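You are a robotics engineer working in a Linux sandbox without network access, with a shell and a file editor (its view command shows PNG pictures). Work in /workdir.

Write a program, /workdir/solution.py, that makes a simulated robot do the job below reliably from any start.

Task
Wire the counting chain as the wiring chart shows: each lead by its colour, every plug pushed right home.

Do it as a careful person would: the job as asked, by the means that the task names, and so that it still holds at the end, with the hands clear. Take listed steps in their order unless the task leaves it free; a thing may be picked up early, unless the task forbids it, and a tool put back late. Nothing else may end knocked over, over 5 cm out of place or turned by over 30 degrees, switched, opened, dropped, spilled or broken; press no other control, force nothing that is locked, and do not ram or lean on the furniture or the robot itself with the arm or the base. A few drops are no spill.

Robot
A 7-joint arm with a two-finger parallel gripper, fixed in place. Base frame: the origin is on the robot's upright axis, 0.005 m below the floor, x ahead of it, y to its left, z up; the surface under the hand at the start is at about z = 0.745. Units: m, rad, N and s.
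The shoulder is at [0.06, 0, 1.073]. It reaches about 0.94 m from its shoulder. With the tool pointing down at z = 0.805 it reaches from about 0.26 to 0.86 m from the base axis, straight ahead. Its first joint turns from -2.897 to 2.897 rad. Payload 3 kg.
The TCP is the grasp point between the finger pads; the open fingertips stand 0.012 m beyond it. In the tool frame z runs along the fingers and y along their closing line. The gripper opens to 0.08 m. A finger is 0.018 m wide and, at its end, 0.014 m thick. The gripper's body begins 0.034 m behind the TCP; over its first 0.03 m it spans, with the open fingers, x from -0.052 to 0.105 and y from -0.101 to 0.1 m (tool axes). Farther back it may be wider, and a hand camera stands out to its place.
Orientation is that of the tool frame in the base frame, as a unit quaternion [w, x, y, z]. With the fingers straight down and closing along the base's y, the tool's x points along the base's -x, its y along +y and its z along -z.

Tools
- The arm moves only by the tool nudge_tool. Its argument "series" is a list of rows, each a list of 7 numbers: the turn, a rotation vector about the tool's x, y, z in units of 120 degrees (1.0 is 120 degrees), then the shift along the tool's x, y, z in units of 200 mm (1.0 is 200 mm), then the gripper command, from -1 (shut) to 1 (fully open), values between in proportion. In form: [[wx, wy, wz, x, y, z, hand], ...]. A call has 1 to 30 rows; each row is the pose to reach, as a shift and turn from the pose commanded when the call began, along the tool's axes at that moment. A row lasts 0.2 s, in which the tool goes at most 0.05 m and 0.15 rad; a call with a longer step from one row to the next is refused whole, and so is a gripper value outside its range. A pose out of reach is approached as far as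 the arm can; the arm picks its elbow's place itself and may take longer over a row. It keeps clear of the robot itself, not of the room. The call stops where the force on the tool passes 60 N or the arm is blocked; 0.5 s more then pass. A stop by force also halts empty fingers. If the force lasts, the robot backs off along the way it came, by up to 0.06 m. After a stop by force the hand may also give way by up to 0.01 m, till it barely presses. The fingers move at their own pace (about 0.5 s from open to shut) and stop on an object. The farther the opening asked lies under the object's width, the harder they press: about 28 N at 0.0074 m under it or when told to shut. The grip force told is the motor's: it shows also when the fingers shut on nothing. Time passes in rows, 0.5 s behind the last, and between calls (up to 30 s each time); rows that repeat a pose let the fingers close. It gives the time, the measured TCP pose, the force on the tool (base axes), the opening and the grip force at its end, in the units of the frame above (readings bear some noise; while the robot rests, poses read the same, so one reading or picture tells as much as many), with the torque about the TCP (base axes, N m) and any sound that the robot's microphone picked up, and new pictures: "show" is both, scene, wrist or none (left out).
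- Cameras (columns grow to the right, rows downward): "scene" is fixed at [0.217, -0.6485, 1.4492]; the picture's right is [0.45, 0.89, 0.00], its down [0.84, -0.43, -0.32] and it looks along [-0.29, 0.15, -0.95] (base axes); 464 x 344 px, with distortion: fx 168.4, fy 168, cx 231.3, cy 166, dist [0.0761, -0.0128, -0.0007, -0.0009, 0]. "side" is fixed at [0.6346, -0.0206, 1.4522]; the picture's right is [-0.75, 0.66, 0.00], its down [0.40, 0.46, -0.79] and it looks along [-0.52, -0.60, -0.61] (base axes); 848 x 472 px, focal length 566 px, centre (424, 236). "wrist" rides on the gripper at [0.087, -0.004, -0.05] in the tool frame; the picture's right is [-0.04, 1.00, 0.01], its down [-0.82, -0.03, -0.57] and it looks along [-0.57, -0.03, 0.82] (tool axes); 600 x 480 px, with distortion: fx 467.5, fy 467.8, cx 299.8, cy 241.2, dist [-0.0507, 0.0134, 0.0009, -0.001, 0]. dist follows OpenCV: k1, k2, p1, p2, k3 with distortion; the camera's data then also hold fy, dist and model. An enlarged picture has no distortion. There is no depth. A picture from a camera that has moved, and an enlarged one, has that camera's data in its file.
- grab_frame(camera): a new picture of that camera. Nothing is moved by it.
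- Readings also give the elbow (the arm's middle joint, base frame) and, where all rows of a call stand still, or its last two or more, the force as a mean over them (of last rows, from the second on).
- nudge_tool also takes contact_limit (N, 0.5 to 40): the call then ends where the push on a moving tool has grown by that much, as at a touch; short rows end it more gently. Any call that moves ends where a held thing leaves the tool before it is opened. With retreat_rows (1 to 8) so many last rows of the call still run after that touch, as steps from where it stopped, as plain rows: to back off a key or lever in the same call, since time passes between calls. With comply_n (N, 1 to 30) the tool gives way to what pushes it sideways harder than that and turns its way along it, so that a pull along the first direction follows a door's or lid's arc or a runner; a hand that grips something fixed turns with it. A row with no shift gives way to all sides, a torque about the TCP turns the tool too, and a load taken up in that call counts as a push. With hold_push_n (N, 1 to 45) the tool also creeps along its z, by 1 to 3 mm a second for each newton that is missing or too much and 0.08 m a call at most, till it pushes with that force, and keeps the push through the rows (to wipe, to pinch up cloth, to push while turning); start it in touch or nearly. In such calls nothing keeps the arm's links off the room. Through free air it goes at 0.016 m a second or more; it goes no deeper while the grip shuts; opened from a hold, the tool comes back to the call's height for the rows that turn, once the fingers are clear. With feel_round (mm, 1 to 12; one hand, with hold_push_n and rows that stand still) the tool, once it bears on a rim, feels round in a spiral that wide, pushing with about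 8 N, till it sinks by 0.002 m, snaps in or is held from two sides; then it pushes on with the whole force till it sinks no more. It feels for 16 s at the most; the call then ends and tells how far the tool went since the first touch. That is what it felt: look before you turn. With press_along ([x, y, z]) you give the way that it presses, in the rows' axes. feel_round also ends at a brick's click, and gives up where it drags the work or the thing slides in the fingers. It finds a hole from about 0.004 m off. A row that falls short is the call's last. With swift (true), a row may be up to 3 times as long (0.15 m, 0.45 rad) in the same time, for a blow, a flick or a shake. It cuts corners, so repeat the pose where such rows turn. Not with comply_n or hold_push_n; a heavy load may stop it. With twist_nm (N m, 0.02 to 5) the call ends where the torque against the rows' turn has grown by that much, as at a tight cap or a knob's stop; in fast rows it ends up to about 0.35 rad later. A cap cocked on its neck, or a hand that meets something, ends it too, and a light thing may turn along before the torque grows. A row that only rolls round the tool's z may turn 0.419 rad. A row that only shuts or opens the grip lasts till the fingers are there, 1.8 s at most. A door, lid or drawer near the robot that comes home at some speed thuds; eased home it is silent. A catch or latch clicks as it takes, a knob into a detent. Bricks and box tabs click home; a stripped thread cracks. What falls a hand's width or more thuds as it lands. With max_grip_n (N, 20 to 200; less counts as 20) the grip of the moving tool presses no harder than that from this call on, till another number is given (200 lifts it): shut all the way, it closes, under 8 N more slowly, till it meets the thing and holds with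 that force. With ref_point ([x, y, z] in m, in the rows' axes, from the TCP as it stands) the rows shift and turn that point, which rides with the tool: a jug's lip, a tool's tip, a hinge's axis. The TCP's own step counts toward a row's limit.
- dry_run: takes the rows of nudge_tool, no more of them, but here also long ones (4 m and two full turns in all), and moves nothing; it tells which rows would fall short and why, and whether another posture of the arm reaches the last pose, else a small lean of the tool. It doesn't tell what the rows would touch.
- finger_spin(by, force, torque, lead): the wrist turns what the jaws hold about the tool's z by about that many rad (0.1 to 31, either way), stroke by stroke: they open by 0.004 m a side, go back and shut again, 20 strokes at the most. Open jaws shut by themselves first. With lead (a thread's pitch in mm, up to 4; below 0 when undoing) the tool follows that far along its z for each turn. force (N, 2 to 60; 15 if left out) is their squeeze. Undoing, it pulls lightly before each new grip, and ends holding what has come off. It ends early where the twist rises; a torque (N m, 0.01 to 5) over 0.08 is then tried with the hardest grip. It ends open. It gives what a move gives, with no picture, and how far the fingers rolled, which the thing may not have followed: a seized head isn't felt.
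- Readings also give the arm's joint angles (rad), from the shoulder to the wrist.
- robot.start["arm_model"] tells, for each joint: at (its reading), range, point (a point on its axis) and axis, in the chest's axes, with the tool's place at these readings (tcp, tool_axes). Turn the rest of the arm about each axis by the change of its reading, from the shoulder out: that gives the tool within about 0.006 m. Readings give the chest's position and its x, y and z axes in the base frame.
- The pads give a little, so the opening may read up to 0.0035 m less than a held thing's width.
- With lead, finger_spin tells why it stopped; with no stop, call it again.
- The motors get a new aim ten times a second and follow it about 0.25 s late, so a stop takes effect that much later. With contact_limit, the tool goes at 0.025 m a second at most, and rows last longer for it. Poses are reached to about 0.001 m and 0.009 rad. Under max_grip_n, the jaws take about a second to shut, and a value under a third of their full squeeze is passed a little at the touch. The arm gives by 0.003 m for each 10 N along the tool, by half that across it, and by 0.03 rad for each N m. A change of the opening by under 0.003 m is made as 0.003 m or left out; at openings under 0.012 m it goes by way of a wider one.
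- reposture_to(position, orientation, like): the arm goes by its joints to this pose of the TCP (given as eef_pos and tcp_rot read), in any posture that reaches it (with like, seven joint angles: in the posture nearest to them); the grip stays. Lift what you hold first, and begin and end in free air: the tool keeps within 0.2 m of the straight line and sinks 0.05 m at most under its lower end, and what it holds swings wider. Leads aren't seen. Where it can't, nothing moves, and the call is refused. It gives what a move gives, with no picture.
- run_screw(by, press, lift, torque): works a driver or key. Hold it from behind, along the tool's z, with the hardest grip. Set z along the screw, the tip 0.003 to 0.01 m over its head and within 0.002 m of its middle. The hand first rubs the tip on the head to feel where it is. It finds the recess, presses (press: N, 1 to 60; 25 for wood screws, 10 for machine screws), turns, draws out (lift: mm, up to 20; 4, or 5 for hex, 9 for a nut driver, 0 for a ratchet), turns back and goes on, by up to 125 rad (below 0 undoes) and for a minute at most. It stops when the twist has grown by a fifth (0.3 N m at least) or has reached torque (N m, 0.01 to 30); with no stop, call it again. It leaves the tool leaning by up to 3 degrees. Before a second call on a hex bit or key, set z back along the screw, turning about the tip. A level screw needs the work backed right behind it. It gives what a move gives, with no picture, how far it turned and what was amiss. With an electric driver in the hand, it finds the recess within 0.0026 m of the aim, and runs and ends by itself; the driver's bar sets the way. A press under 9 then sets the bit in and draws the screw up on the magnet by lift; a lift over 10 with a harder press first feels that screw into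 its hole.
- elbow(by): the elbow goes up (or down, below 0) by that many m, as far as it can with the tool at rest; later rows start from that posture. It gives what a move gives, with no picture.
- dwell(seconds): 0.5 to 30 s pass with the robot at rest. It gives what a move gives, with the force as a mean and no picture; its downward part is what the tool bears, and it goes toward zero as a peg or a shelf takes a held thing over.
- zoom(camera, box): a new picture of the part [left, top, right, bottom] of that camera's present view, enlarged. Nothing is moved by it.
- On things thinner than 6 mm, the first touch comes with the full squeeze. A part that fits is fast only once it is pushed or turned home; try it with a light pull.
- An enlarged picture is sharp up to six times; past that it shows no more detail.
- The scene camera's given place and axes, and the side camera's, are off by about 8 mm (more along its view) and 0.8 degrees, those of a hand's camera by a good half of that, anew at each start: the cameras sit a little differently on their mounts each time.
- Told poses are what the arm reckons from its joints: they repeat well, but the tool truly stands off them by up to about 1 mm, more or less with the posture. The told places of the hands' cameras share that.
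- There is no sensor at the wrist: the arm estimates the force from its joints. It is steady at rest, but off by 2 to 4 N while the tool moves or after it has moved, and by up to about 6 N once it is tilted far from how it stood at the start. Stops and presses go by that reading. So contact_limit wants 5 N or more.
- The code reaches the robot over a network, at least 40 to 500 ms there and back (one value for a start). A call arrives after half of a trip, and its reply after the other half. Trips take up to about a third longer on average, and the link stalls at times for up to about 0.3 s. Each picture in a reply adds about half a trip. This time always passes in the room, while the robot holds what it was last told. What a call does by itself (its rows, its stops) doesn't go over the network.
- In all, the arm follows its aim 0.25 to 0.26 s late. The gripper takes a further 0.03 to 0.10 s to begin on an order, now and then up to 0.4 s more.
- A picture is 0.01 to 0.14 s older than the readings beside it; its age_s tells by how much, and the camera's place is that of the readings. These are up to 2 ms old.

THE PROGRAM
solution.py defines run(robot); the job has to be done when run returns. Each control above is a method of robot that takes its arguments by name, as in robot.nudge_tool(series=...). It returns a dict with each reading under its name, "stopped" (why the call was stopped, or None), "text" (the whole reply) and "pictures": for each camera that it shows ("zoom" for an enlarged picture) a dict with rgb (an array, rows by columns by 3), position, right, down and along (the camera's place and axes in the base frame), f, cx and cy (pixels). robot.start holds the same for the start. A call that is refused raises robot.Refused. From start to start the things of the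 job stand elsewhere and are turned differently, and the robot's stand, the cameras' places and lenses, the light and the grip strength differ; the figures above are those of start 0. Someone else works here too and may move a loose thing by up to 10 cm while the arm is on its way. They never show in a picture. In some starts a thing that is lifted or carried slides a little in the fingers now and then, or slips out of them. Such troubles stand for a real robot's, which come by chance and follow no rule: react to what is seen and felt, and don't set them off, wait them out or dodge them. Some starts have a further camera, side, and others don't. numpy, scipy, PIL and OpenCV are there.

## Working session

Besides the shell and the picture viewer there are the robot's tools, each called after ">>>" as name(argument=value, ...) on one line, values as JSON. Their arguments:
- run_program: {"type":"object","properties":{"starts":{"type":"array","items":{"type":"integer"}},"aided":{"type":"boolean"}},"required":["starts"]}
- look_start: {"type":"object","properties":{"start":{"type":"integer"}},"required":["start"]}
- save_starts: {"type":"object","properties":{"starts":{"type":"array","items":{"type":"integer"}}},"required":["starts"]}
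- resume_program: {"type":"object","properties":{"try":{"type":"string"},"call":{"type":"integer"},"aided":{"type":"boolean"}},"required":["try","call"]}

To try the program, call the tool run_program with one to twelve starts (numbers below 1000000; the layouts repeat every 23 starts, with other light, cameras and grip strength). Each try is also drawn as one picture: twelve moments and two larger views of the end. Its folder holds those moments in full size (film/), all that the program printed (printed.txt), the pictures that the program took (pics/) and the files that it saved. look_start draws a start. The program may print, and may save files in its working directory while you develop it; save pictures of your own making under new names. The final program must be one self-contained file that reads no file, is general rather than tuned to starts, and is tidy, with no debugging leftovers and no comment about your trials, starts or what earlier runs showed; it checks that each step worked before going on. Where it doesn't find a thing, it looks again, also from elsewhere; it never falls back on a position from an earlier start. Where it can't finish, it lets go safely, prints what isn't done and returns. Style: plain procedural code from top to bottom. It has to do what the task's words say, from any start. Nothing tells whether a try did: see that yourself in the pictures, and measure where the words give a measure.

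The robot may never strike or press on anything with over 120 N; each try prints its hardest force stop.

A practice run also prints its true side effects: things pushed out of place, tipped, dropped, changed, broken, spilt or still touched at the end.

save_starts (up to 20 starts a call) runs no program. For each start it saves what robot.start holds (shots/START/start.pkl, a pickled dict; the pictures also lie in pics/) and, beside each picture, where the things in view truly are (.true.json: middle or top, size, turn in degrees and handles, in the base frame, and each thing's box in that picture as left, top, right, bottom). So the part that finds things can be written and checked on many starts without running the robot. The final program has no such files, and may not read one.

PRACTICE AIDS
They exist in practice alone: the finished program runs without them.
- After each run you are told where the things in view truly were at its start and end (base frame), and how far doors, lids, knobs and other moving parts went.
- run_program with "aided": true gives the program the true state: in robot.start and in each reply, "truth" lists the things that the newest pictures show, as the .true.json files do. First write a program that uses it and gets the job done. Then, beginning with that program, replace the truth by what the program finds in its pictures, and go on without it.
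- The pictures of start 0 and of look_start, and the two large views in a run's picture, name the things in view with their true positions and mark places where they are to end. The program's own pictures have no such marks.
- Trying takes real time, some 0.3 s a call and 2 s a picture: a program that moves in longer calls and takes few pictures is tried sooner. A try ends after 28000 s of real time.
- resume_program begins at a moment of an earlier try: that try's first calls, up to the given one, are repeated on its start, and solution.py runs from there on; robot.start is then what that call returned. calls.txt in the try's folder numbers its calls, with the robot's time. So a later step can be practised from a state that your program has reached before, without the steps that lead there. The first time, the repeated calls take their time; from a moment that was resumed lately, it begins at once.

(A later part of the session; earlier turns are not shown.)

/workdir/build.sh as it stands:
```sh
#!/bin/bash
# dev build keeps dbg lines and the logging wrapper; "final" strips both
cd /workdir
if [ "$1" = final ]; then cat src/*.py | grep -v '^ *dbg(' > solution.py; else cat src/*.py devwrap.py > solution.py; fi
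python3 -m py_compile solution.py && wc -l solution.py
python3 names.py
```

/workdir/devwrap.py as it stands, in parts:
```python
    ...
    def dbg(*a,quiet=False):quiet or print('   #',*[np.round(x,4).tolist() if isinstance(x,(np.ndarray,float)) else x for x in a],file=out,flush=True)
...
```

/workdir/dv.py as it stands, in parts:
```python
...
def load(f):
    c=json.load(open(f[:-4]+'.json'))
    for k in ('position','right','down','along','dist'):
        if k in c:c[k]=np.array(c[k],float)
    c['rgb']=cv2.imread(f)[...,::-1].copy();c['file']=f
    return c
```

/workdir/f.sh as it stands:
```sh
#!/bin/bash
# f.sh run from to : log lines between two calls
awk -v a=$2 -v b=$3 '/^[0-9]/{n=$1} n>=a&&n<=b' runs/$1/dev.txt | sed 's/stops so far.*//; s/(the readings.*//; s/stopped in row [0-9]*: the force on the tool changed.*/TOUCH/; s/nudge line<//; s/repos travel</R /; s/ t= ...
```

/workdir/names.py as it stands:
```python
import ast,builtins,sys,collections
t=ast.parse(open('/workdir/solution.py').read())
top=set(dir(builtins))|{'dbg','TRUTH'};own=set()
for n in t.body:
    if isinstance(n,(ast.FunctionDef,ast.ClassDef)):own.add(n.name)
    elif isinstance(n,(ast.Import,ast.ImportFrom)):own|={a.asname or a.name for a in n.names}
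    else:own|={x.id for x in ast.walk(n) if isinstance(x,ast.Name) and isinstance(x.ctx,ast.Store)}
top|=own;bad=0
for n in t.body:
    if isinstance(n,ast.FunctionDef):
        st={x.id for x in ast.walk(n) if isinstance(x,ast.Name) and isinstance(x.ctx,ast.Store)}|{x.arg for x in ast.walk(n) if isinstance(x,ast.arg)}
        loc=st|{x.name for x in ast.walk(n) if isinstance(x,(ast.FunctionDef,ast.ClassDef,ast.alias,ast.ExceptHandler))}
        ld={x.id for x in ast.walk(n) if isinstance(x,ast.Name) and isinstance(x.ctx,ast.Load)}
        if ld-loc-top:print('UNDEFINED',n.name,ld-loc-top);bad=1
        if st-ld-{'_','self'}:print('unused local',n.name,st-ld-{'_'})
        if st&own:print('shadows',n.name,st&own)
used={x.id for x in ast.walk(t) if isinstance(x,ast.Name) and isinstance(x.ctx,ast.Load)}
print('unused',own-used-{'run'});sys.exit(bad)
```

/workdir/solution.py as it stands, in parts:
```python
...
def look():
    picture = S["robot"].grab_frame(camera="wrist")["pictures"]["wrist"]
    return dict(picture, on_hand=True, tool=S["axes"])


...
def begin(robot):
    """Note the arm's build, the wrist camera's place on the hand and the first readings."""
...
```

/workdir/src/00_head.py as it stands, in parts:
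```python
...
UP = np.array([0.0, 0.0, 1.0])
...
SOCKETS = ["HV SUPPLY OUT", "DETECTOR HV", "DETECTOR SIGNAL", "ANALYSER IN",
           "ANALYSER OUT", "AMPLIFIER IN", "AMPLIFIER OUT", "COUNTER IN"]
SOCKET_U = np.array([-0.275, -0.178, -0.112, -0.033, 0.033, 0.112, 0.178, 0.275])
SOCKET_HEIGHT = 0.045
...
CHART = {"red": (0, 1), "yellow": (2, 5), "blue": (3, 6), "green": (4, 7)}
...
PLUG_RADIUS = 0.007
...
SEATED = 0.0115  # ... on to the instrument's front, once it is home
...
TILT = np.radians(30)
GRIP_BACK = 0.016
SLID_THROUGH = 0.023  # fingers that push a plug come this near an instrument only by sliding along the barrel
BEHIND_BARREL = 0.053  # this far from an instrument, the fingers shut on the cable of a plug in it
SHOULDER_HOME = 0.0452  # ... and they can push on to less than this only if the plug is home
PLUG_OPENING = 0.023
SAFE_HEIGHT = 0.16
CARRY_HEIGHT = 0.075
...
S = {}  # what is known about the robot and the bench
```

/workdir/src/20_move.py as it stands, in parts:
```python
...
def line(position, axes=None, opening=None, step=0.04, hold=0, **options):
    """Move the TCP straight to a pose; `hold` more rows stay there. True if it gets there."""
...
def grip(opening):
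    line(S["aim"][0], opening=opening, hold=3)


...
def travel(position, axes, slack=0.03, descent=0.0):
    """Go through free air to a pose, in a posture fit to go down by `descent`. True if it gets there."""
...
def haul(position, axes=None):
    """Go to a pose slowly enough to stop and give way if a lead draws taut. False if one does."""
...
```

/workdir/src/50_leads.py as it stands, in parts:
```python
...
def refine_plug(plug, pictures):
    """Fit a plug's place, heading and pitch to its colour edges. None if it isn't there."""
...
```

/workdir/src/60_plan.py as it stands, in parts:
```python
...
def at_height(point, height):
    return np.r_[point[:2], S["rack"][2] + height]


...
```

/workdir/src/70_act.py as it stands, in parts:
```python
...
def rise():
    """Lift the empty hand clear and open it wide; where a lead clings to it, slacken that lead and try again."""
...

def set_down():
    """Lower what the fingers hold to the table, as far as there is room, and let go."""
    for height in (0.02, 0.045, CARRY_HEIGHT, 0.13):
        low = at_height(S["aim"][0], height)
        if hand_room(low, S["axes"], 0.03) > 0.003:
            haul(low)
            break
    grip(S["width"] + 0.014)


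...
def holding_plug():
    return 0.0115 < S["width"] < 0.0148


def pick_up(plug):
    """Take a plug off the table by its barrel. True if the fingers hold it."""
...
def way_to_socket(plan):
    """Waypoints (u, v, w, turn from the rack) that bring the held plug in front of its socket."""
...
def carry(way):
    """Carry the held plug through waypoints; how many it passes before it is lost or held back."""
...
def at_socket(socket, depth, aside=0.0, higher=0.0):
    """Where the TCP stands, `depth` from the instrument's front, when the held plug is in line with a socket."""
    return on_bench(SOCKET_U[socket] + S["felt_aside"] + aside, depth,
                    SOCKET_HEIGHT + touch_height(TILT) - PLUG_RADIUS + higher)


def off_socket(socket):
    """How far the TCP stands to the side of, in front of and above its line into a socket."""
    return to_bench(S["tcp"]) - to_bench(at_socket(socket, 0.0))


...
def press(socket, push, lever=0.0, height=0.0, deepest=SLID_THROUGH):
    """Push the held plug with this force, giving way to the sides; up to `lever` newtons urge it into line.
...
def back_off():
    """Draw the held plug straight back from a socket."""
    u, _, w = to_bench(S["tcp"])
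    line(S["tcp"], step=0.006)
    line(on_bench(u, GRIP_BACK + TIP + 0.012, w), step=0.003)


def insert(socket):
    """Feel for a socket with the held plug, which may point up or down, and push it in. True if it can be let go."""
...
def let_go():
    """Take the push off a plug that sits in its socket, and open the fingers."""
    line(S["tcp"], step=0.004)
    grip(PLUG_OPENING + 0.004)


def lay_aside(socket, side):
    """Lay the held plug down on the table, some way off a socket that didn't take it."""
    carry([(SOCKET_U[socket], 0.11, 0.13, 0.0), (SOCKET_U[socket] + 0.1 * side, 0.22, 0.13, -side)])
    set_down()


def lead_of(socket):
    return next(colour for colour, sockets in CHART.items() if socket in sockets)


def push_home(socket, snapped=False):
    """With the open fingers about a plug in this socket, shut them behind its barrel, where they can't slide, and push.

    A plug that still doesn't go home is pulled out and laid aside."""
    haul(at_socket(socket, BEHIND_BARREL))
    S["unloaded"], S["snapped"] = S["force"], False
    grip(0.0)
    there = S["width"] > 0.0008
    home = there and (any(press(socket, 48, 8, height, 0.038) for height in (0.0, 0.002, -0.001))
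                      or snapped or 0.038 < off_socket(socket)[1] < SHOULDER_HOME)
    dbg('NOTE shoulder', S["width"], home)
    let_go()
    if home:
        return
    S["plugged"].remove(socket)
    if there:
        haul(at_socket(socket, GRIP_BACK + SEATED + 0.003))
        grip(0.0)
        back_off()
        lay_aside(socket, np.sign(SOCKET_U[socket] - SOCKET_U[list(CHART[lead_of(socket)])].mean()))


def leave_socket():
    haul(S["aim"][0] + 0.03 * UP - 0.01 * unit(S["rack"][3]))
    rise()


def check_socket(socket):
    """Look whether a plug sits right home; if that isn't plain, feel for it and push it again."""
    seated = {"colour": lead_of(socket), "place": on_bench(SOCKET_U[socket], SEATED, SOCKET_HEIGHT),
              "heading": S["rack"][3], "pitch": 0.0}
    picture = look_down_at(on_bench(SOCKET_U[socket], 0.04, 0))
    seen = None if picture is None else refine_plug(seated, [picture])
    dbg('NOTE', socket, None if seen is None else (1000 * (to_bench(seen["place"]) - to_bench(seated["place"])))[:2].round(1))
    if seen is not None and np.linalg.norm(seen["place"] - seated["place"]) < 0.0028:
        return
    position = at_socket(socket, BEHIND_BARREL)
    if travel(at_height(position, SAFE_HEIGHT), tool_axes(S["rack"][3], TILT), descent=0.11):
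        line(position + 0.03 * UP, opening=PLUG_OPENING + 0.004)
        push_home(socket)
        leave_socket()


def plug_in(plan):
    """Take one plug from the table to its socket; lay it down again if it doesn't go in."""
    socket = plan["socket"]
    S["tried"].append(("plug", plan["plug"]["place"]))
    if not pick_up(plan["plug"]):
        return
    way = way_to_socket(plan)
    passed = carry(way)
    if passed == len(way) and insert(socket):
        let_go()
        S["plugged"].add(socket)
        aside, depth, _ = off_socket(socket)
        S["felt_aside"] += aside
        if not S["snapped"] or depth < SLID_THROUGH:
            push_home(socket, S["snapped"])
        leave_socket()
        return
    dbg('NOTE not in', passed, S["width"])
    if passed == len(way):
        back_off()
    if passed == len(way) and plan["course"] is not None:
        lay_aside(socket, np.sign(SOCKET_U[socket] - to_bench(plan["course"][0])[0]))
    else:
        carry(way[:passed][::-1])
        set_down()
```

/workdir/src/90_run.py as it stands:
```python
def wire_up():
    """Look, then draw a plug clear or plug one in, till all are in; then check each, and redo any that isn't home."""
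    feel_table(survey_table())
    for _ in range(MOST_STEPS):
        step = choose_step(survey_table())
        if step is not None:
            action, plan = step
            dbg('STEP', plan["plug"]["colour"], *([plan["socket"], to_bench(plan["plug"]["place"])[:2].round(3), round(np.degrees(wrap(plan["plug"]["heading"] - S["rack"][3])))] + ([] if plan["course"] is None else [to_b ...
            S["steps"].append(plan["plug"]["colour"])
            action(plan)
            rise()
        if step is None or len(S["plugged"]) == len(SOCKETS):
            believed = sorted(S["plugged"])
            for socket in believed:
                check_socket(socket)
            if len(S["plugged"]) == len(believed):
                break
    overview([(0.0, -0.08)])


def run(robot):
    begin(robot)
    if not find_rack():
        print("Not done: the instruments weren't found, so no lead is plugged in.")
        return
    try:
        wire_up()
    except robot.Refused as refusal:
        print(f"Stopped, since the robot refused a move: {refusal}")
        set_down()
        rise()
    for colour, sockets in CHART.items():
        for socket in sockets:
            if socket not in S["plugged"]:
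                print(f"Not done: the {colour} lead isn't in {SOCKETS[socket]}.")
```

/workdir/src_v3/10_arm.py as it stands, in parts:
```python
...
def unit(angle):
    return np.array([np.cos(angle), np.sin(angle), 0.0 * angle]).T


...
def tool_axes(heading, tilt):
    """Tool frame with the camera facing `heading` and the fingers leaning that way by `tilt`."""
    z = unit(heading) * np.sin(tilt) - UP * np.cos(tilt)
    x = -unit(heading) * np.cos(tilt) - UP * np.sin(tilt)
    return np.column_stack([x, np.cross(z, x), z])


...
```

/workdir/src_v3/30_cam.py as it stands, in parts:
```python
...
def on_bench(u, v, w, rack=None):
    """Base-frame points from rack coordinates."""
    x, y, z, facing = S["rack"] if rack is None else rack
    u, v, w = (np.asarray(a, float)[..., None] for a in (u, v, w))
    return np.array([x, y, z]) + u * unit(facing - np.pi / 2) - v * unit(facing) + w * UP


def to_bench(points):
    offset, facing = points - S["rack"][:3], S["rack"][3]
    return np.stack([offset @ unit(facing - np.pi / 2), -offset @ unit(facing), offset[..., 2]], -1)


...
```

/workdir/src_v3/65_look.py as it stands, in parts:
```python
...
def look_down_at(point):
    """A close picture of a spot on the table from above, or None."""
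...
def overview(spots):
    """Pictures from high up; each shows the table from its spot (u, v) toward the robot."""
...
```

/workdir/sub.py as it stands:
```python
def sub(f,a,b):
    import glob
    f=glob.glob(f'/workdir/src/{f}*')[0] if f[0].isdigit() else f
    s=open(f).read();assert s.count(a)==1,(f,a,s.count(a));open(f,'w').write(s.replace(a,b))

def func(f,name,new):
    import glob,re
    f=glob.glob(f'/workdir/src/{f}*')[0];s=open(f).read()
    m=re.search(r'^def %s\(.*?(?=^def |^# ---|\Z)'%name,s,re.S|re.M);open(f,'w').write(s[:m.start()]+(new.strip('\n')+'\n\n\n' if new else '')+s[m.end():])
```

```bash
cd /workdir && cp -r src src_v4 && python3 - <<'E'
from sub import *
func('70','push_home','''
def push_home(socket, snapped=False):
    """With the open fingers about a plug in its socket, shut them behind its barrel, where they can't slide, and push.

    True if the plug is home."""
    haul(at_socket(socket, BEHIND_BARREL))
    S["unloaded"], S["snapped"] = S["force"], False
    grip(0.0)
    efforts = ((40, 8, -0.001),) if snapped else ((48, 8, -0.001), (48, 8, -0.002), (48, 8, 0.002))
    snapped = any(press(socket, *effort, deepest=PAST_SHOULDER) for effort in efforts) or snapped
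    depth = off_socket(socket)[1]
    let_go()
    dbg('NOTE shoulder', round(1000 * depth, 1), snapped)
    return snapped or PAST_SHOULDER < depth < SHOULDER_HOME


def pull_out(socket):
    """With the open fingers about a plug that won't go home, take it out of its socket and lay it aside."""
    haul(at_socket(socket, GRIP_BACK + SEATED + 0.003))
    grip(0.0)
    there = S["width"] > PLUG_RADIUS
    back_off()
    dbg('NOTE pull out', there, holding_plug())
    if holding_plug() or not there:
        S["plugged"].remove(socket)
    if holding_plug():
        lay_aside(socket, np.sign(SOCKET_U[socket] - SOCKET_U[list(CHART[lead_of(socket)])].mean()))
    else:
        let_go()
''')
func('70','check_socket','''
def seen_short(socket):
    """How far the plug in a socket is seen to stand from home; None if no plug is seen there."""
    picture = look_down_at(on_bench(SOCKET_U[socket], 0.04, 0))
    home, facing = on_bench(SOCKET_U[socket], SEATED, SOCKET_HEIGHT), S["rack"][3]
    for short in (0.0, 0.005, 0.01) if picture else ():
        guess = {"colour": lead_of(socket), "place": home - short * unit(facing), "heading": facing, "pitch": 0.0}
        seen = refine_plug(guess, [picture])
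        if seen is not None:
            dbg('NOTE', socket, (1000 * (to_bench(seen["place"]) - to_bench(home)))[:2].round(1))
            return np.linalg.norm(seen["place"] - home)
    dbg('NOTE empty', socket)
    return None


def check_socket(socket):
    """Look whether a socket has its plug, right home; if that isn't plain, feel for it and push it. True if it has."""
    short = seen_short(socket)
    if short is None and socket not in S["plugged"]:
        return False
    S["plugged"].add(socket)
    home, position = short is not None and short < 0.0028, at_socket(socket, BEHIND_BARREL)
    if not home and travel(at_height(position, SAFE_HEIGHT), tool_axes(S["rack"][3], TILT), descent=0.11):
        line(position + 0.03 * UP, opening=PLUG_OPENING + 0.004)
        home = push_home(socket)
        if not home:
            pull_out(socket)
        leave_socket()
    return home
''')
func('70','plug_in','''
def plug_in(plan):
    """Take one plug from the table to its socket; lay it down again if it doesn't go in."""
    socket = plan["socket"]
    S["tried"].append(("plug", plan["plug"]["place"]))
    if not pick_up(plan["plug"]):
        return
    way = way_to_socket(plan)
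    passed = carry(way)
    if passed < len(way):
        dbg('NOTE not there', passed, S["width"])
        carry(way[:passed][::-1])
        set_down()
        return
    home = False
    if insert(socket):
        let_go()
        S["plugged"].add(socket)
        aside, depth, _ = off_socket(socket)
        S["felt_aside"] += aside
        home = (S["snapped"] and depth > SLID_THROUGH) or push_home(socket, S["snapped"])
        if not home:
            pull_out(socket)
    else:
        dbg('NOTE not in', S["width"])
        back_off()
        if plan["course"] is None:
            carry(way[::-1])
            set_down()
        else:
            lay_aside(socket, np.sign(SOCKET_U[socket] - to_bench(plan["course"][0])[0]))
    leave_socket()
    if not home:
        check_socket(socket)
''')
sub('00','''PLUG_OPENING = 0.023
''','''PAST_SHOULDER = 0.038  # ... and to less than this only if they have missed it
PLUG_OPENING = 0.023
''')
sub('90','''    """Look, then draw a plug clear or plug one in, till all are in; then check each, and redo any that isn't home."""
''','''    """Look, then draw a plug clear or plug one in, till all are in; then check each, and redo any that isn't home.

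    Gives the sockets whose plugs are home."""
''')
sub('90','''            believed = sorted(S["plugged"])
            for socket in believed:
                check_socket(socket)
            if len(S["plugged"]) == len(believed):
                break
    overview([(0.0, -0.08)])
''','''            believed = set(S["plugged"])
            home = {socket for socket in range(len(SOCKETS)) if check_socket(socket)}
            if S["plugged"] == believed:
                return home
    return S["plugged"]
''')
sub('90','''        wire_up()
''','''        home = wire_up()
        overview([(0.0, -0.08)])
''')
sub('90','''        set_down()
        rise()
''','''        home = S["plugged"]
        set_down()
        rise()
''')
sub('90','''            if socket not in S["plugged"]:
                print(f"Not done: the {colour} lead isn't in {SOCKETS[socket]}.")''','''            if socket not in home:
                print(f"Not done: the {colour} lead isn't pushed home in {SOCKETS[socket]}.")''')
E
./build.sh; cat exp3.py | head -30; ./f.sh 024_start130 108 126 | cut -c1-90; ./f.sh 024_start3002 330 345 | cut -c1-90
```

```text
1477 solution.py
unused local run {'Refused', 'start', 'self'}
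unused set()


def run(robot):
    global work_in
    full=work_in
    begin(robot); find_rack(); bench=survey_table(); feel_table(bench); bench=survey_table()
    space=free_space(sum(bench["masks"].values()))
    plugs=[p for l in bench['leads'] for p in l['plugs'] if awkwardness(bench,p)<1]
    _,socket,v,k=max((min(0.05,float(sample(space,cells(on_bench(SOCKET_U[s],v,0))[None,None])[0,0]))-0.1*np.linalg.norm(p['place']-on_bench(SOCKET_U[s],v,0)),s,v,k) for s in range(8) for v in (0.06,0.08,0.1,0.12,0.14) for k,p in enumerate(plugs))
    plug=plugs[k];S['steps'].append(plug['colour'])
    if not pick_up(plug):return
    carry(way_to_socket(dict(plug=plug,socket=socket,course=None)))
    sq=tool_axes(S['rack'][3],TILT);spot=on_bench(SOCKET_U[socket],v,0)
    for d,dz,how in [(4,0.0007,'B'),(8,0.0015,'B'),(12,0.001,'B'),(-4,0,'B'),(-8,0,'B'),(0,0.002,'B')]+[(0,0,'S')]*4:
        line(at_height(spot,0.05),sq,step=0.015)
        line(at_height(spot,touch_height(TILT)+0.002),step=0.008);grip(0.02)
        line(at_height(spot,0.09),step=0.015)
        line(at_height(spot,0.09),tool_axes(S['rack'][3],0.0));robot.dwell(seconds=0.5)
        pic=look();c=detect_plugs(table_map([pic]),plug['colour'])
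        seen=refine_plug(min(c,key=lambda p:np.linalg.norm(p['place']-spot)),[pic]) if c else None
        if seen is None:return
        t=TILT-np.radians(d);g=grip_point(seen)
        line(at_height(g,0.06),tool_axes(seen['heading'],t),opening=PLUG_OPENING)
        touch_down(g,t)
        if dz:line(S['aim'][0]+dz*UP)
        grip(0.0)
        if not holding_plug():return
        line(at_height(g,0.06),step=0.01);line(at_socket(socket,0.052),sq,step=0.012);ease_posture()
        dbg('STEP',how,d,dz,TRUTH())
        work_in=full if how=='B' else lambda s:False
108 press<<genexpr> p=[-112.9,27.7,50.2] F=[2.1,22.9,1.9] w=13.1  
109 press<<genexpr> p=[-113.1,26.5,50.6] F=[0.4,22.7,-1.2] w=13.1  
110 press<<genexpr> p=[-112.7,24.2,50.5] F=[1.2,22.8,-1.2] w=13.1  
111 press<<genexpr> p=[-112.9,23.0,50.7] F=[1.2,24.2,0.1] w=13.1  
   # NOTE 26 0.0 [-0.5,23.0,-2.4]
112 press<<genexpr> p=[-112.8,22.9,50.7] F=[-2.0,21.1,-3.5] w=13.1  
   # NOTE 22 16 [-0.4,22.9,-2.4]
   # NOTE 35 0.0 [-0.4,22.9,-2.4]
   # NOTE 35 6 [-0.4,22.9,-2.4]
   # NOTE 35 6 [-0.4,22.9,-2.4]
   # NOTE 44 0.0 [-0.4,22.9,-2.4]
113 in_hole<work_in p=[-112.8,23.0,50.7] F=[-0.0,2.9,-1.9] w=13.1  
114 in_hole<work_in p=[-112.7,23.0,50.7] F=[-5.2,1.1,-2.4] w=13.1  
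115 in_hole<work_in p=[-112.9,23.0,50.7] F=[4.5,3.2,-0.8] w=13.1  
116 in_hole<work_in p=[-112.8,23.1,50.7] F=[-0.3,1.7,-1.5] w=13.1  
   # NOTE wiggle 0.1
117 let_go<plug_in p=[-112.6,23.1,50.7] F=[-0.6,1.9,0.4] w=13.1  
118 grip<let_go p=[-112.9,23.2,50.7] F=[-1.1,1.9,0.3] w=27.1  
119 haul<push_home p=[-112.8,53.7,52.8] F=[0.6,-1.1,-1.7] w=27.1  
120 grip<push_home p=[-112.9,53.6,52.8] F=[0.6,-1.0,-1.7] w=0.0  
   # NOTE shoulder 0.0 False
121 let_go<push_home p=[-112.9,53.6,52.8] F=[0.6,-1.0,-1.7] w=0.0  
122 grip<let_go p=[-112.9,53.6,52.8] F=[0.6,-1.0,-1.7] w=26.9  
123 haul<leave_socket p=[-112.6,64.2,82.6] F=[-0.5,0.5,-3.1] w=26.9  
124 haul<rise p=[-112.3,63.8,85.4] F=[0.5,1.8,-2.3] w=26.9  
125 haul<rise p=[-112.5,64.7,190.6] F=[0.7,0.5,-2.3] w=80.0  
126 R overview<survey_table p=[-154.6,173.9,313.8] F=[0.1,-0.4,-2.4] w=80.0 dq=0.03 dp=0.9
330 press<<genexpr> p=[178.3,30.7,51.8] F=[-1.5,21.8,-0.3] w=12.6  
331 press<<genexpr> p=[178.0,28.6,52.6] F=[-1.6,18.9,-0.6] w=12.4  
332 press<<genexpr> p=[178.3,25.6,53.4] F=[0.5,19.1,1.4] w=12.4  
333 press<<genexpr> p=[178.2,22.9,53.8] F=[-2.5,18.9,0.9] w=12.4  
   # NOTE 26 0.0 [-1.1,22.9,0.6]
   # NOTE 22 16 [-1.1,22.9,0.6]
   # NOTE 35 0.0 [-1.1,22.9,0.6]
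   # NOTE 35 6 [-1.1,22.9,0.6]
   # NOTE 35 6 [-1.1,22.9,0.6]
   # NOTE 44 0.0 [-1.1,22.9,0.6]
334 in_hole<work_in p=[178.2,23.0,53.8] F=[-1.7,-0.3,-0.5] w=12.4  
335 in_hole<work_in p=[178.3,23.0,53.8] F=[-6.6,-0.5,-0.4] w=12.4  
336 in_hole<work_in p=[178.2,23.0,53.8] F=[1.7,-0.7,-0.7] w=12.4  
337 in_hole<work_in p=[178.2,23.0,53.8] F=[-1.9,-0.5,-0.5] w=12.4  
   # NOTE wiggle 0.1
338 let_go<plug_in p=[178.2,23.0,53.8] F=[-1.9,-0.6,-0.4] w=12.4  
339 grip<let_go p=[178.2,23.1,53.8] F=[-2.1,-0.6,-0.4] w=26.5  
340 haul<push_home p=[177.5,53.2,53.2] F=[-1.0,0.5,-0.7] w=26.5  
341 grip<push_home p=[177.5,53.2,53.2] F=[-0.9,0.5,-0.7] w=0.0  
   # NOTE shoulder 0.0 False
342 let_go<push_home p=[177.5,53.2,53.2] F=[-0.8,0.5,-0.7] w=0.0  
343 grip<let_go p=[177.5,53.2,53.2] F=[-0.9,0.5,-0.7] w=26.9  
344 haul<leave_socket p=[177.5,63.6,82.5] F=[-1.1,0.1,1.0] w=26.9  
345 haul<rise p=[177.9,63.5,84.7] F=[-1.3,0.5,0.0] w=26.9  
```

```bash
cd /workdir && cat > mkres.py <<'E'
import pickle,sys,glob,numpy as np
# mkres.py body.py run:call ...
cases=[]
for a in sys.argv[2:]:
    d,c=a.split(':');L=pickle.load(open(f'runs/{d}/log.pkl','rb'));r=L['log'][int(c)-1][2]
    cases.append((list(r['eef_pos']),np.array(L['S']['rack']).tolist(),np.array(L['S']['mount']).tolist()))
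src=''.join(open(f).read() for f in sorted(glob.glob('src/*.py')))
h=f'''

CASES={cases!r}
def run(robot):
    if 'wrist' not in (robot.start.get('pictures') or {{}}): robot.start['pictures']=robot.grab_frame(camera='wrist')['pictures']
    begin(robot)
    _,rack,mount=min(CASES,key=lambda c:np.linalg.norm(S['tcp']-c[0]))
    S['rack'],S['mount']=np.array(rack),np.array(mount)
'''+open(sys.argv[1]).read()
open('solution.py','w').write(src+h+open('devwrap.py').read())
E
cat > b1.py <<'E'
    print([check_socket(s) for s in range(8)], S['plugged'])
    print([seen_short(s) for s in sorted(S['plugged'])])
E
python3 mkres.py b1.py 024_start3003:366 024_start130:125 024_start3002:346 && python3 -m py_compile solution.py && sed -n '364,367p' runs/024_start3003/calls.txt | cut -c1-150; ./f.sh 024_start3002 346 346; grep -c REFUSED runs/024_start{3003,130,3002}/dev.txt; grep -E '^(366) ' runs/024_start3003/dev.txt | cut -c1-80;  grep -E '^(125) ' runs/024_start130/dev.txt | cut -c1-80; grep -E '^(346) ' runs/024_start3002/dev.txt | cut -c1-80; head -3 runs/024_start3003/calls.txt | cut -c1-200
```

```text
364 812.1 s nudge_tool
365 813.0 s nudge_tool
366 817.9 s nudge_tool
367 819.8 s reposture_to
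346 haul<rise p=[178.0,63.4,189.3] F=[-0.4,-0.4,-0.6] w=79.8  
runs/024_start3003/dev.txt:30
runs/024_start130/dev.txt:19
runs/024_start3002/dev.txt:37
366 nudge line<haul<rise t=817.9 p=[-32.9, 63.8, 190.5] F=[1.8, -0.5, -4.4] w=79
125 nudge line<haul<rise t=267.2 p=[-112.5, 64.7, 190.6] F=[0.7, 0.5, -2.3] w=80
346 nudge line<haul<rise t=660.2 p=[178.0, 63.4, 189.3] F=[-0.4, -0.4, -0.6] w=7
1 1.4 s reposture_to
2 1.6 s grab_frame
3 4.2 s reposture_to
```

>>> resume_program(try="024_start3003", call=366)

```text
start 3003: the program ran to its end; ended at 882 s after 50 calls; force stops 0; side effects: none; picture: runs/025_start3003/film.png
truly, at the start (base frame, m): red lead middle [0.641, 0.304, 0.738]; red plug middle [0.571, 0.504, 0.741], turned 30.0 degrees; red plug middle [0.733, 0.12, 0.741], turned 11.0 degrees; yellow lead middle [0.656, 0.239, 0.737]; yellow plug middle [0.665, 0.464, 0.741], turned -5.0 degrees; yellow plug middle [0.647, 0.014, 0.741], turned -23.0 degrees; blue lead middle [0.423, 0.249, 0.737]; blue plug middle [0.489, 0.436, 0.741], turned -53.0 degrees; blue plug middle [0.496, 0.056, 0.741], turned 9.0 degrees; green lead middle [0.551, 0.281, 0.737]; green plug middle [0.636, 0.487, 0.741], turned -126.0 degrees; green plug middle [0.517, 0.061, 0.741], turned 144.0 degrees
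truly, at the end (base frame, m): red lead middle [0.623, 0.427, 0.754]; red plug middle [0.735, 0.407, 0.779], turned 9.0 degrees; red plug middle [0.735, 0.504, 0.779], turned -149.0 degrees; yellow lead middle [0.63, 0.223, 0.751]; yellow plug middle [0.737, 0.117, 0.779], turned 77.0 degrees; yellow plug middle [0.735, 0.341, 0.779], turned 165.0 degrees; blue lead middle [0.577, 0.149, 0.743]; blue plug middle [0.735, 0.263, 0.778], turned -24.0 degrees; blue plug middle [0.513, -0.052, 0.741], turned 162.0 degrees; green lead middle [0.633, 0.072, 0.755]; green plug middle [0.738, -0.046, 0.779], turned 58.0 degrees; green plug middle [0.736, 0.196, 0.779], turned 136.0 degrees
[np.True_, np.True_, np.True_, True, np.True_, np.True_, False, np.True_] {0, 1, 2, 3, 4, 5, 7}
[np.float64(0.0010247398608227121), np.float64(0.00021933654418343707), np.float64(0.0008309026687940621), np.float64(0.002148563209377901), np.float64(0.0007524278536121523), np.float64(0.0008938647488102865), np.float64(0.0005638166580856688)]
```

>>> resume_program(try="024_start130", call=125)

```text
start 130: the program ran to its end; ended at 327 s after 45 calls; force stops 0; side effects: none; picture: runs/026_start130/film.png
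truly, at the start (base frame, m): red lead middle [0.547, 0.136, 0.736]; red plug middle [0.534, 0.339, 0.738], turned -48.0 degrees; red plug middle [0.593, -0.068, 0.738], turned -27.0 degrees; yellow lead middle [0.659, 0.185, 0.734]; yellow plug middle [0.647, 0.39, 0.738], turned -36.0 degrees; yellow plug middle [0.739, -0.021, 0.738], turned -168.0 degrees; blue lead middle [0.498, 0.286, 0.734]; blue plug middle [0.439, 0.502, 0.738], turned -157.0 degrees; blue plug middle [0.557, 0.069, 0.738], turned -74.0 degrees; green lead middle [0.517, 0.108, 0.735]; green plug middle [0.551, 0.297, 0.738], turned -64.0 degrees; green plug middle [0.508, -0.113, 0.738], turned 179.0 degrees; sample vial middle [0.56, -0.597, 0.975], turned -76.0 degrees
truly, at the end (base frame, m): red lead middle [0.547, 0.136, 0.736]; red plug middle [0.534, 0.339, 0.738], turned -48.0 degrees; red plug middle [0.593, -0.068, 0.738], turned -26.0 degrees; yellow lead middle [0.625, 0.186, 0.75]; yellow plug middle [0.736, 0.084, 0.776], turned 34.0 degrees; yellow plug middle [0.726, 0.308, 0.775], turned -159.0 degrees; blue lead middle [0.498, 0.286, 0.734]; blue plug middle [0.439, 0.502, 0.738], turned -164.0 degrees; blue plug middle [0.557, 0.069, 0.738], turned -72.0 degrees; green lead middle [0.517, 0.108, 0.735]; green plug middle [0.551, 0.297, 0.738], turned -64.0 degrees; green plug middle [0.508, -0.113, 0.738], turned 174.0 degrees
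[False, False, True, False, False, np.True_, False, False] {2, 5}
[np.float64(0.0013450993558096487), np.float64(0.00019195314896300173)]
```

>>> resume_program(try="024_start3002", call=346)

```text
start 3002: the program ran to its end; ended at 678 s after 29 calls; force stops 0; side effects: none; picture: runs/027_start3002/film.png
truly, at the start (base frame, m): red lead middle [0.662, 0.089, 0.734]; red plug middle [0.623, 0.297, 0.738], turned 108.0 degrees; red plug middle [0.615, -0.127, 0.738], turned 173.0 degrees; yellow lead middle [0.703, 0.253, 0.734]; yellow plug middle [0.633, 0.463, 0.738], turned -165.0 degrees; yellow plug middle [0.764, 0.038, 0.738], turned -162.0 degrees; blue lead middle [0.534, 0.041, 0.735]; blue plug middle [0.544, 0.264, 0.738], turned 133.0 degrees; blue plug middle [0.531, -0.181, 0.738], turned -147.0 degrees; green lead middle [0.54, 0.119, 0.735]; green plug middle [0.579, 0.34, 0.738], turned -37.0 degrees; green plug middle [0.535, -0.102, 0.738], turned 99.0 degrees
truly, at the end (base frame, m): red lead middle [0.669, 0.334, 0.755]; red plug middle [0.789, 0.39, 0.776], turned 3.0 degrees; red plug middle [0.786, 0.293, 0.776], turned 142.0 degrees; yellow lead middle [0.673, 0.114, 0.751]; yellow plug middle [0.776, 0.003, 0.776], turned -29.0 degrees; yellow plug middle [0.784, 0.227, 0.776], turned 98.0 degrees; blue lead middle [0.597, 0.037, 0.742]; blue plug middle [0.479, 0.22, 0.738], turned 21.0 degrees; blue plug middle [0.774, -0.063, 0.776], turned 109.0 degrees; green lead middle [0.535, 0.129, 0.734]; green plug middle [0.612, 0.335, 0.738], turned 158.0 degrees; green plug middle [0.532, -0.089, 0.738], turned -172.0 degrees
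[np.True_, np.True_, np.True_, False, False, np.True_, np.True_, False] {0, 1, 2, 5, 6}
[np.float64(0.001076939241679339), np.float64(0.0006986486617062552), np.float64(0.0009893255844503894), np.float64(0.0005597339911398741), np.float64(0.0008286002882231014)]
```

```bash
cd /workdir && for d in 025_start3003 026_start130 027_start3002; do echo == $d; ./f.sh $d 0 99 | grep -v 'look' | cut -c1-110; done
```

```text
== 025_start3003
1 grab_ run<run<<module>  
   # NOTE 0 [1.0,0.3]
   # NOTE 1 [0.3,0.4]
   # NOTE 2 [0.8,0.6]
   # NOTE 3 [1.0,5.7]
11 R check_socket<run p=[-35.3,41.3,160.3] F=[-2.1,0.3,-4.4] w=79.8 dq=0.01 dp=0.7  
12 R check_socket<run p=[-33.3,53.1,159.5] F=[-0.4,-0.7,-3.0] w=79.8 dq=0.01 dp=0.6  
13 check_socket<run p=[-32.8,52.4,83.8] F=[0.3,0.3,-2.9] w=27.0  
14 haul<push_home p=[-32.8,53.0,53.4] F=[-0.2,1.0,-2.2] w=27.0  
15 grip<push_home p=[-32.7,53.0,53.5] F=[-0.2,1.1,-1.3] w=0.0  
16 press<<genexpr> p=[-33.2,51.1,51.1] F=[1.8,2.9,-0.5] w=0.0  
17 press<<genexpr> p=[-32.2,49.2,52.5] F=[1.1,3.9,-2.0] w=0.0  
18 press<<genexpr> p=[-33.1,48.7,51.2] F=[1.5,13.2,0.4] w=0.0  
19 press<<genexpr> p=[-33.1,48.6,51.6] F=[0.4,19.5,-1.1] w=0.0  
20 press<<genexpr> p=[-33.8,45.6,54.9] F=[-0.4,23.3,-0.6] w=0.0  heard: snap
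21 bottom_out<press p=[-33.8,45.7,54.1] F=[-1.0,27.4,0.3] w=0.0  
   # snap 48 8 [-0.8,45.7,0.9]
22 let_go<push_home p=[-34.3,46.7,54.2] F=[0.5,5.4,0.4] w=0.0  
23 grip<let_go p=[-33.9,47.8,54.5] F=[0.3,-0.9,-2.6] w=27.0  
   # NOTE shoulder 45.7 True
24 haul<leave_socket p=[-33.1,55.4,83.8] F=[0.1,-0.3,-4.2] w=27.0  
25 haul<rise p=[-33.4,55.3,84.9] F=[0.2,-0.8,-4.5] w=27.0  
26 haul<rise p=[-32.4,55.0,190.4] F=[-0.1,1.3,-3.1] w=80.0  
   # NOTE 4 [0.8,0.4]
   # NOTE 5 [0.8,-0.2]
   # NOTE empty 6
   # NOTE 7 [0.7,0.0]
   # NOTE 0 [1.0,-0.3]
   # NOTE 1 [0.1,0.2]
   # NOTE 2 [0.8,0.4]
   # NOTE 3 [0.1,2.1]
   # NOTE 4 [0.7,0.1]
   # NOTE 5 [0.8,0.4]
   # NOTE 7 [0.6,-0.1]
real time 73 cpu 3
== 026_start130
1 grab_ run<run<<module>  
   # NOTE empty 0
   # NOTE empty 1
   # NOTE 2 [0.1,6.1]
9 R check_socket<run p=[-110.0,39.7,160.3] F=[1.2,-0.3,-2.0] w=80.0 dq=0.01 dp=0.5  
10 R check_socket<run p=[-112.2,52.6,159.9] F=[-0.2,-1.3,-2.5] w=80.0 dq=0.03 dp=0.5  
11 check_socket<run p=[-112.5,53.2,83.2] F=[0.6,2.1,-0.7] w=27.3  
12 haul<push_home p=[-111.9,53.0,53.1] F=[-3.1,2.2,0.0] w=27.3  
13 grip<push_home p=[-111.9,53.2,53.1] F=[-3.0,2.2,-0.1] w=0.0  
14 press<<genexpr> p=[-112.6,51.0,51.4] F=[-0.8,5.6,1.2] w=0.0  
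15 press<<genexpr> p=[-112.2,49.4,52.8] F=[-2.1,8.4,-0.8] w=0.0  
16 press<<genexpr> p=[-111.9,49.3,52.3] F=[-0.8,16.1,3.1] w=0.0  
17 press<<genexpr> p=[-111.9,49.2,52.3] F=[-0.2,24.5,3.6] w=0.0  
18 press<<genexpr> p=[-111.7,49.1,52.3] F=[-1.1,31.4,4.6] w=0.0  
19 press<<genexpr> p=[-111.8,49.0,52.3] F=[-0.0,39.7,4.8] w=0.0  
20 press<<genexpr> p=[-111.8,48.9,52.4] F=[0.4,48.2,5.1] w=0.0  
   # NOTE 48 8 [0.2,48.9,-0.7]
21 press<<genexpr> p=[-111.7,48.9,52.4] F=[-0.8,48.6,4.9] w=0.0  
   # NOTE 48 8 [0.3,48.9,-0.7]
22 press<<genexpr> p=[-111.7,48.9,52.5] F=[-1.2,47.9,3.1] w=0.0  
23 press<<genexpr> p=[-111.7,48.9,52.6] F=[-2.1,49.7,0.3] w=0.0  
24 press<<genexpr> p=[-106.0,31.9,63.5] F=[-0.9,10.1,6.0] w=0.0  heard: snap
   # snap 48 8 [6.0,31.9,10.4]
25 let_go<push_home p=[-106.4,32.0,64.5] F=[-0.6,2.8,-1.0] w=0.0  
26 grip<let_go p=[-106.3,31.9,63.3] F=[-0.2,2.0,-2.2] w=26.9  
   # NOTE shoulder 31.9 True
27 haul<leave_socket p=[-106.0,42.0,93.2] F=[0.2,-0.2,-3.1] w=26.9  
28 haul<rise p=[-106.1,42.0,85.0] F=[0.1,1.6,-0.6] w=26.9  
29 haul<rise p=[-106.4,42.5,190.2] F=[-0.2,0.2,-3.5] w=79.8  
   # NOTE empty 3
   # NOTE empty 4
   # NOTE 5 [-0.2,-0.0]
   # NOTE empty 6
   # NOTE empty 7
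   # NOTE 2 [-0.2,1.3]
   # NOTE 5 [0.1,0.1]
real time 77 cpu 2
== 027_start3002
1 grab_ run<run<<module>  
   # NOTE 0 [1.0,-0.7]
   # NOTE 1 [0.3,-0.6]
   # NOTE 2 [0.1,-1.0]
   # NOTE empty 3
   # NOTE empty 4
   # NOTE 5 [-0.5,-0.7]
   # NOTE 6 [-0.2,-0.6]
   # NOTE empty 7
   # NOTE 0 [0.8,-0.8]
   # NOTE 1 [-0.1,-0.7]
   # NOTE 2 [-0.1,-1.0]
   # NOTE 5 [-0.4,-0.3]
   # NOTE 6 [-0.5,-0.6]
real time 26 cpu 3
```

```bash
cd /workdir && grep -n 'heard' runs/024_start3002/dev.txt | cut -c1-20,90-160 | head -8; ./f.sh 024_start3002 322 331 | cut -c1-90; cat > b1.py <<'E'
    socket=3 if abs(to_bench(S['tcp'])[0]+0.033)<0.01 else 2
    for s,low in ((socket,-0.007),(5,-0.007),(5,-0.004),(5,-0.010),(socket,-0.007)):
        position=at_socket(s,0.058,0,low)
        travel(at_height(position, SAFE_HEIGHT), tool_axes(S["rack"][3], TILT), descent=0.11)
        line(position + 0.03 * UP, opening=PLUG_OPENING + 0.004)
        haul(position)
        S["unloaded"], S["snapped"] = S["force"], False
        grip(0.0)
        look()
        any(press(s,*e,deepest=0.036) for e in ((30,),(30,8,0.02),(30,8,-0.02),(48,)))
        dbg('NOTE exp',s,low,S['width'])
        let_go();leave_socket()
        seen_short(s)
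E
python3 mkres.py b1.py 024_start3003:366 024_start130:125 && python3 -m py_compile solution.py
```

```text
91:70 nudge line<pre  heard: snap
165:126 nudge line<p13.1  heard: snap
232:174 nudge line<p12.9  heard: snap
309:234 nudge line<p12.9  heard: snap
621:449 nudge line<p9  heard: snap
729:530 nudge line<p2.9  heard: snap
810:594 nudge line<p12.9  heard: snap
1059:782 nudge line<0 stopped in row 4: the held thing left the tool; the commanded pose is
322 R ease_posture<carry p=[178.6,110.0,129.5] F=[-1.6,-0.5,-0.6] w=12.6 dq=0.04 dp=0.8  
   # way 9 
323 haul<insert p=[178.6,43.2,53.7] F=[-1.2,0.3,-0.7] w=12.6  
324 press<insert p=[179.2,39.8,53.7] F=[-0.8,0.4,-0.6] w=12.6  
325 press<insert p=[178.8,38.6,53.5] F=[-1.4,5.0,0.2] w=12.6  
326 press<insert p=[178.1,36.2,53.5] F=[-1.8,6.6,-0.4] w=12.6  
327 press<insert p=[178.5,35.2,53.4] F=[-1.4,11.9,-0.1] w=12.6  
328 press<insert p=[178.3,34.2,52.9] F=[-2.6,17.1,1.2] w=12.6  
   # NOTE 19 0.0 [-1.0,34.2,-0.3]
329 press<<genexpr> p=[178.1,33.1,51.8] F=[-1.2,20.8,-1.1] w=12.6  
330 press<<genexpr> p=[178.3,30.7,51.8] F=[-1.5,21.8,-0.3] w=12.6  
331 press<<genexpr> p=[178.0,28.6,52.6] F=[-1.6,18.9,-0.6] w=12.4  
```

>>> resume_program(try="024_start3003", call=366)

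```text
start 3003: the program ran to its end; ended at 1019 s after 128 calls; force stops 0; side effects: none; picture: runs/028_start3003/film.png
truly, at the start (base frame, m): red lead middle [0.641, 0.304, 0.738]; red plug middle [0.571, 0.504, 0.741], turned 30.0 degrees; red plug middle [0.733, 0.12, 0.741], turned 11.0 degrees; yellow lead middle [0.656, 0.239, 0.737]; yellow plug middle [0.665, 0.464, 0.741], turned -5.0 degrees; yellow plug middle [0.647, 0.014, 0.741], turned -23.0 degrees; blue lead middle [0.423, 0.249, 0.737]; blue plug middle [0.489, 0.436, 0.741], turned -53.0 degrees; blue plug middle [0.496, 0.056, 0.741], turned 9.0 degrees; green lead middle [0.551, 0.281, 0.737]; green plug middle [0.636, 0.487, 0.741], turned -126.0 degrees; green plug middle [0.517, 0.061, 0.741], turned 144.0 degrees
truly, at the end (base frame, m): red lead middle [0.623, 0.427, 0.754]; red plug middle [0.735, 0.407, 0.779], turned 9.0 degrees; red plug middle [0.735, 0.504, 0.779], turned -149.0 degrees; yellow lead middle [0.633, 0.223, 0.753]; yellow plug middle [0.737, 0.117, 0.779], turned 66.0 degrees; yellow plug middle [0.735, 0.341, 0.779], turned 144.0 degrees; blue lead middle [0.579, 0.15, 0.745]; blue plug middle [0.736, 0.262, 0.779], turned -55.0 degrees; blue plug middle [0.513, -0.052, 0.741], turned 162.0 degrees; green lead middle [0.632, 0.073, 0.758]; green plug middle [0.738, -0.046, 0.779], turned 58.0 degrees; green plug middle [0.736, 0.196, 0.779], turned 130.0 degrees
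```

>>> resume_program(try="024_start130", call=125)

```text
start 130: the program ran to its end; ended at 468 s after 126 calls; force stops 0; side effects: none; picture: runs/029_start130/film.png
truly, at the start (base frame, m): red lead middle [0.547, 0.136, 0.736]; red plug middle [0.534, 0.339, 0.738], turned -48.0 degrees; red plug middle [0.593, -0.068, 0.738], turned -27.0 degrees; yellow lead middle [0.659, 0.185, 0.734]; yellow plug middle [0.647, 0.39, 0.738], turned -36.0 degrees; yellow plug middle [0.739, -0.021, 0.738], turned -168.0 degrees; blue lead middle [0.498, 0.286, 0.734]; blue plug middle [0.439, 0.502, 0.738], turned -157.0 degrees; blue plug middle [0.557, 0.069, 0.738], turned -74.0 degrees; green lead middle [0.517, 0.108, 0.735]; green plug middle [0.551, 0.297, 0.738], turned -64.0 degrees; green plug middle [0.508, -0.113, 0.738], turned 179.0 degrees; sample vial middle [0.56, -0.597, 0.975], turned -76.0 degrees
truly, at the end (base frame, m): red lead middle [0.547, 0.136, 0.736]; red plug middle [0.534, 0.339, 0.738], turned -48.0 degrees; red plug middle [0.593, -0.068, 0.738], turned -26.0 degrees; yellow lead middle [0.627, 0.185, 0.753]; yellow plug middle [0.727, 0.308, 0.776], turned -88.0 degrees; blue lead middle [0.498, 0.286, 0.734]; blue plug middle [0.439, 0.502, 0.738], turned -164.0 degrees; blue plug middle [0.557, 0.069, 0.738], turned -72.0 degrees; green lead middle [0.517, 0.108, 0.735]; green plug middle [0.551, 0.297, 0.738], turned -64.0 degrees; green plug middle [0.508, -0.113, 0.738], turned 174.0 degrees
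```

```bash
cd /workdir && for d in 028_start3003 029_start130; do echo == $d; ./f.sh $d 5 28 | grep -E 'grip<run|press|bottom|#' | cut -c1-80; ./f.sh $d 29 200 | grep -E 'grip<run|#' | cut -c1-70; done; ls runs/029_start130/pics | head -30
```

```text
== 028_start3003
5 grip<run p=[-32.9,58.2,45.9] F=[-1.4,-0.5,-3.1] w=2.8  
7 press<<genexpr> p=[-32.8,57.0,45.9] F=[-1.5,5.4,-2.7] w=2.8  
8 press<<genexpr> p=[-33.3,55.6,45.3] F=[-0.5,10.7,-2.6] w=2.8  
9 press<<genexpr> p=[-33.2,54.3,45.2] F=[0.5,15.4,-1.6] w=2.8  
10 press<<genexpr> p=[-33.5,53.4,45.2] F=[1.8,20.3,-2.9] w=2.8  
11 press<<genexpr> p=[-33.1,52.4,45.0] F=[0.4,24.4,-1.9] w=2.8  
12 press<<genexpr> p=[-32.9,51.5,44.6] F=[-0.9,28.0,-1.7] w=2.8  
   # NOTE 30 0.0 [0.1,51.5,-8.6]
13 press<<genexpr> p=[-33.0,50.9,45.2] F=[-0.6,29.3,-2.8] w=2.8  
14 press<<genexpr> p=[-33.0,48.9,48.9] F=[-0.3,24.4,-3.5] w=2.8  heard: snap
15 bottom_out<press p=[-33.5,47.7,48.6] F=[0.7,27.6,-2.7] w=2.8  
16 bottom_out<press p=[-33.7,46.8,48.6] F=[0.4,32.5,-2.3] w=2.8  
17 bottom_out<press p=[-33.8,45.6,48.6] F=[1.3,35.5,-1.6] w=2.8  
18 bottom_out<press p=[-34.1,44.9,48.4] F=[2.3,39.0,-1.0] w=2.8  
   # snap 30 8 [-1.1,44.9,-4.8]
   # NOTE exp 3 -0.007 0.0028
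   # NOTE 3 [0.6,1.1]
31 grip<run p=[111.9,58.6,46.6] F=[-1.3,0.4,-2.8] w=2.8  
   # NOTE 30 0.0 [-1.0,46.8,-11.2]
   # NOTE 30 8 [-1.0,46.8,-11.2]
   # NOTE 30 8 [-1.0,46.8,-11.2]
   # NOTE 48 0.0 [-1.0,46.8,-11.2]
   # NOTE exp 5 -0.007 0.0028
   # NOTE 5 [0.7,-0.3]
52 grip<run p=[111.4,58.5,48.9] F=[-0.7,0.4,-3.4] w=2.6  
   # NOTE 30 0.0 [0.1,50.0,-4.7]
   # NOTE 30 8 [0.1,49.5,-3.3]
   # NOTE 30 8 [-0.0,49.1,-5.3]
   # NOTE 48 0.0 [-0.1,45.7,-4.9]
   # NOTE exp 5 -0.004 0.0026
   # NOTE 5 [0.9,0.2]
83 grip<run p=[112.3,58.1,43.3] F=[0.3,0.7,-1.1] w=2.8  
   # NOTE 30 0.0 [-0.7,53.2,-12.1]
   # NOTE 30 8 [-0.7,53.2,-12.1]
   # NOTE 30 8 [-0.7,53.2,-12.1]
   # NOTE 48 0.0 [-0.7,53.2,-12.1]
   # NOTE exp 5 -0.01 0.0028
   # NOTE 5 [0.7,0.1]
100 grip<run p=[-33.2,58.5,46.7] F=[-0.3,-0.7,-3.0] w=2.3  
   # NOTE 30 0.0 [-2.0,51.5,-7.6]
   # NOTE 30 8 [-0.3,51.1,-2.4]
   # NOTE 30 8 [-0.4,47.1,-12.0]
   # NOTE 48 0.0 [-0.4,47.1,-12.0]
   # NOTE exp 3 -0.007 0.0022
   # NOTE 3 [0.7,0.6]
== 029_start130
5 grip<run p=[-111.8,58.0,46.0] F=[0.2,0.9,-2.0] w=2.7  
7 press<<genexpr> p=[-112.0,57.6,45.6] F=[2.2,6.4,-0.3] w=2.7  
8 press<<genexpr> p=[-112.3,57.3,45.4] F=[2.0,16.0,-0.4] w=2.7  
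9 press<<genexpr> p=[-112.0,57.1,45.2] F=[0.1,21.0,-1.4] w=2.7  
10 press<<genexpr> p=[-112.2,56.9,44.9] F=[1.2,28.3,-0.1] w=2.7  
   # NOTE 30 0.0 [-0.2,56.9,-8.2]
11 press<<genexpr> p=[-111.9,57.0,45.5] F=[0.9,28.7,-2.5] w=2.7  
12 press<<genexpr> p=[-111.9,56.8,45.6] F=[1.7,30.3,-4.5] w=2.7  
13 press<<genexpr> p=[-112.3,53.0,52.1] F=[-0.1,24.6,-0.8] w=2.7  heard: snap
14 bottom_out<press p=[-112.7,52.9,52.1] F=[-0.9,31.3,0.7] w=2.7  
   # snap 30 8 [-0.7,52.9,-1.0]
   # NOTE exp 2 -0.007 0.0027
   # NOTE 2 [0.4,-0.3]
27 grip<run p=[111.6,58.4,46.7] F=[-0.7,1.4,-0.0] w=2.6  
   # NOTE 30 0.0 [-1.3,46.7,-11.2]
   # NOTE 30 8 [-1.3,46.7,-11.2]
   # NOTE 30 8 [-1.3,46.7,-11.2]
   # NOTE 48 0.0 [-1.3,46.7,-11.2]
   # NOTE exp 5 -0.007 0.0025
   # NOTE 5 [0.0,0.1]
49 grip<run p=[111.7,58.1,49.7] F=[0.8,-0.2,-0.8] w=2.6  
   # NOTE 30 0.0 [-1.1,51.0,-4.6]
   # NOTE 30 8 [-0.6,50.8,-3.0]
   # NOTE 30 8 [-0.4,50.4,-7.7]
   # NOTE 48 0.0 [-0.8,46.0,-6.8]
   # NOTE exp 5 -0.004 0.0025
   # NOTE 5 [0.0,1.0]
80 grip<run p=[111.8,58.2,43.3] F=[-1.7,0.7,-1.2] w=2.6  
   # NOTE 30 0.0 [0.6,48.9,-10.6]
   # NOTE 30 8 [0.4,48.2,-7.0]
   # NOTE 30 8 [0.0,47.8,-11.3]
   # NOTE 48 0.0 [0.0,47.8,-11.3]
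   # NOTE exp 5 -0.01 0.0022
   # NOTE 5 [0.0,0.7]
111 grip<run p=[-112.6,58.1,46.0] F=[-1.7,1.9,0.6] w=2.6  
   # NOTE 30 0.0 [-2.3,49.5,-11.3]
   # NOTE 30 8 [-2.3,49.5,-11.3]
   # NOTE 30 8 [-2.3,49.5,-11.3]
   # NOTE 48 0.0 [-2.3,49.5,-11.3]
   # NOTE exp 2 -0.007 0.0026
   # NOTE 2 [0.3,-0.5]
155_wrist.json
155_wrist.png
160_wrist.json
160_wrist.png
178_wrist.json
178_wrist.png
184_wrist.json
184_wrist.png
202_wrist.json
202_wrist.png
208_wrist.json
208_wrist.png
235_wrist.json
235_wrist.png
242_wrist.json
242_wrist.png
269_wrist.json
269_wrist.png
275_wrist.json
275_wrist.png
290_wrist.json
290_wrist.png
```

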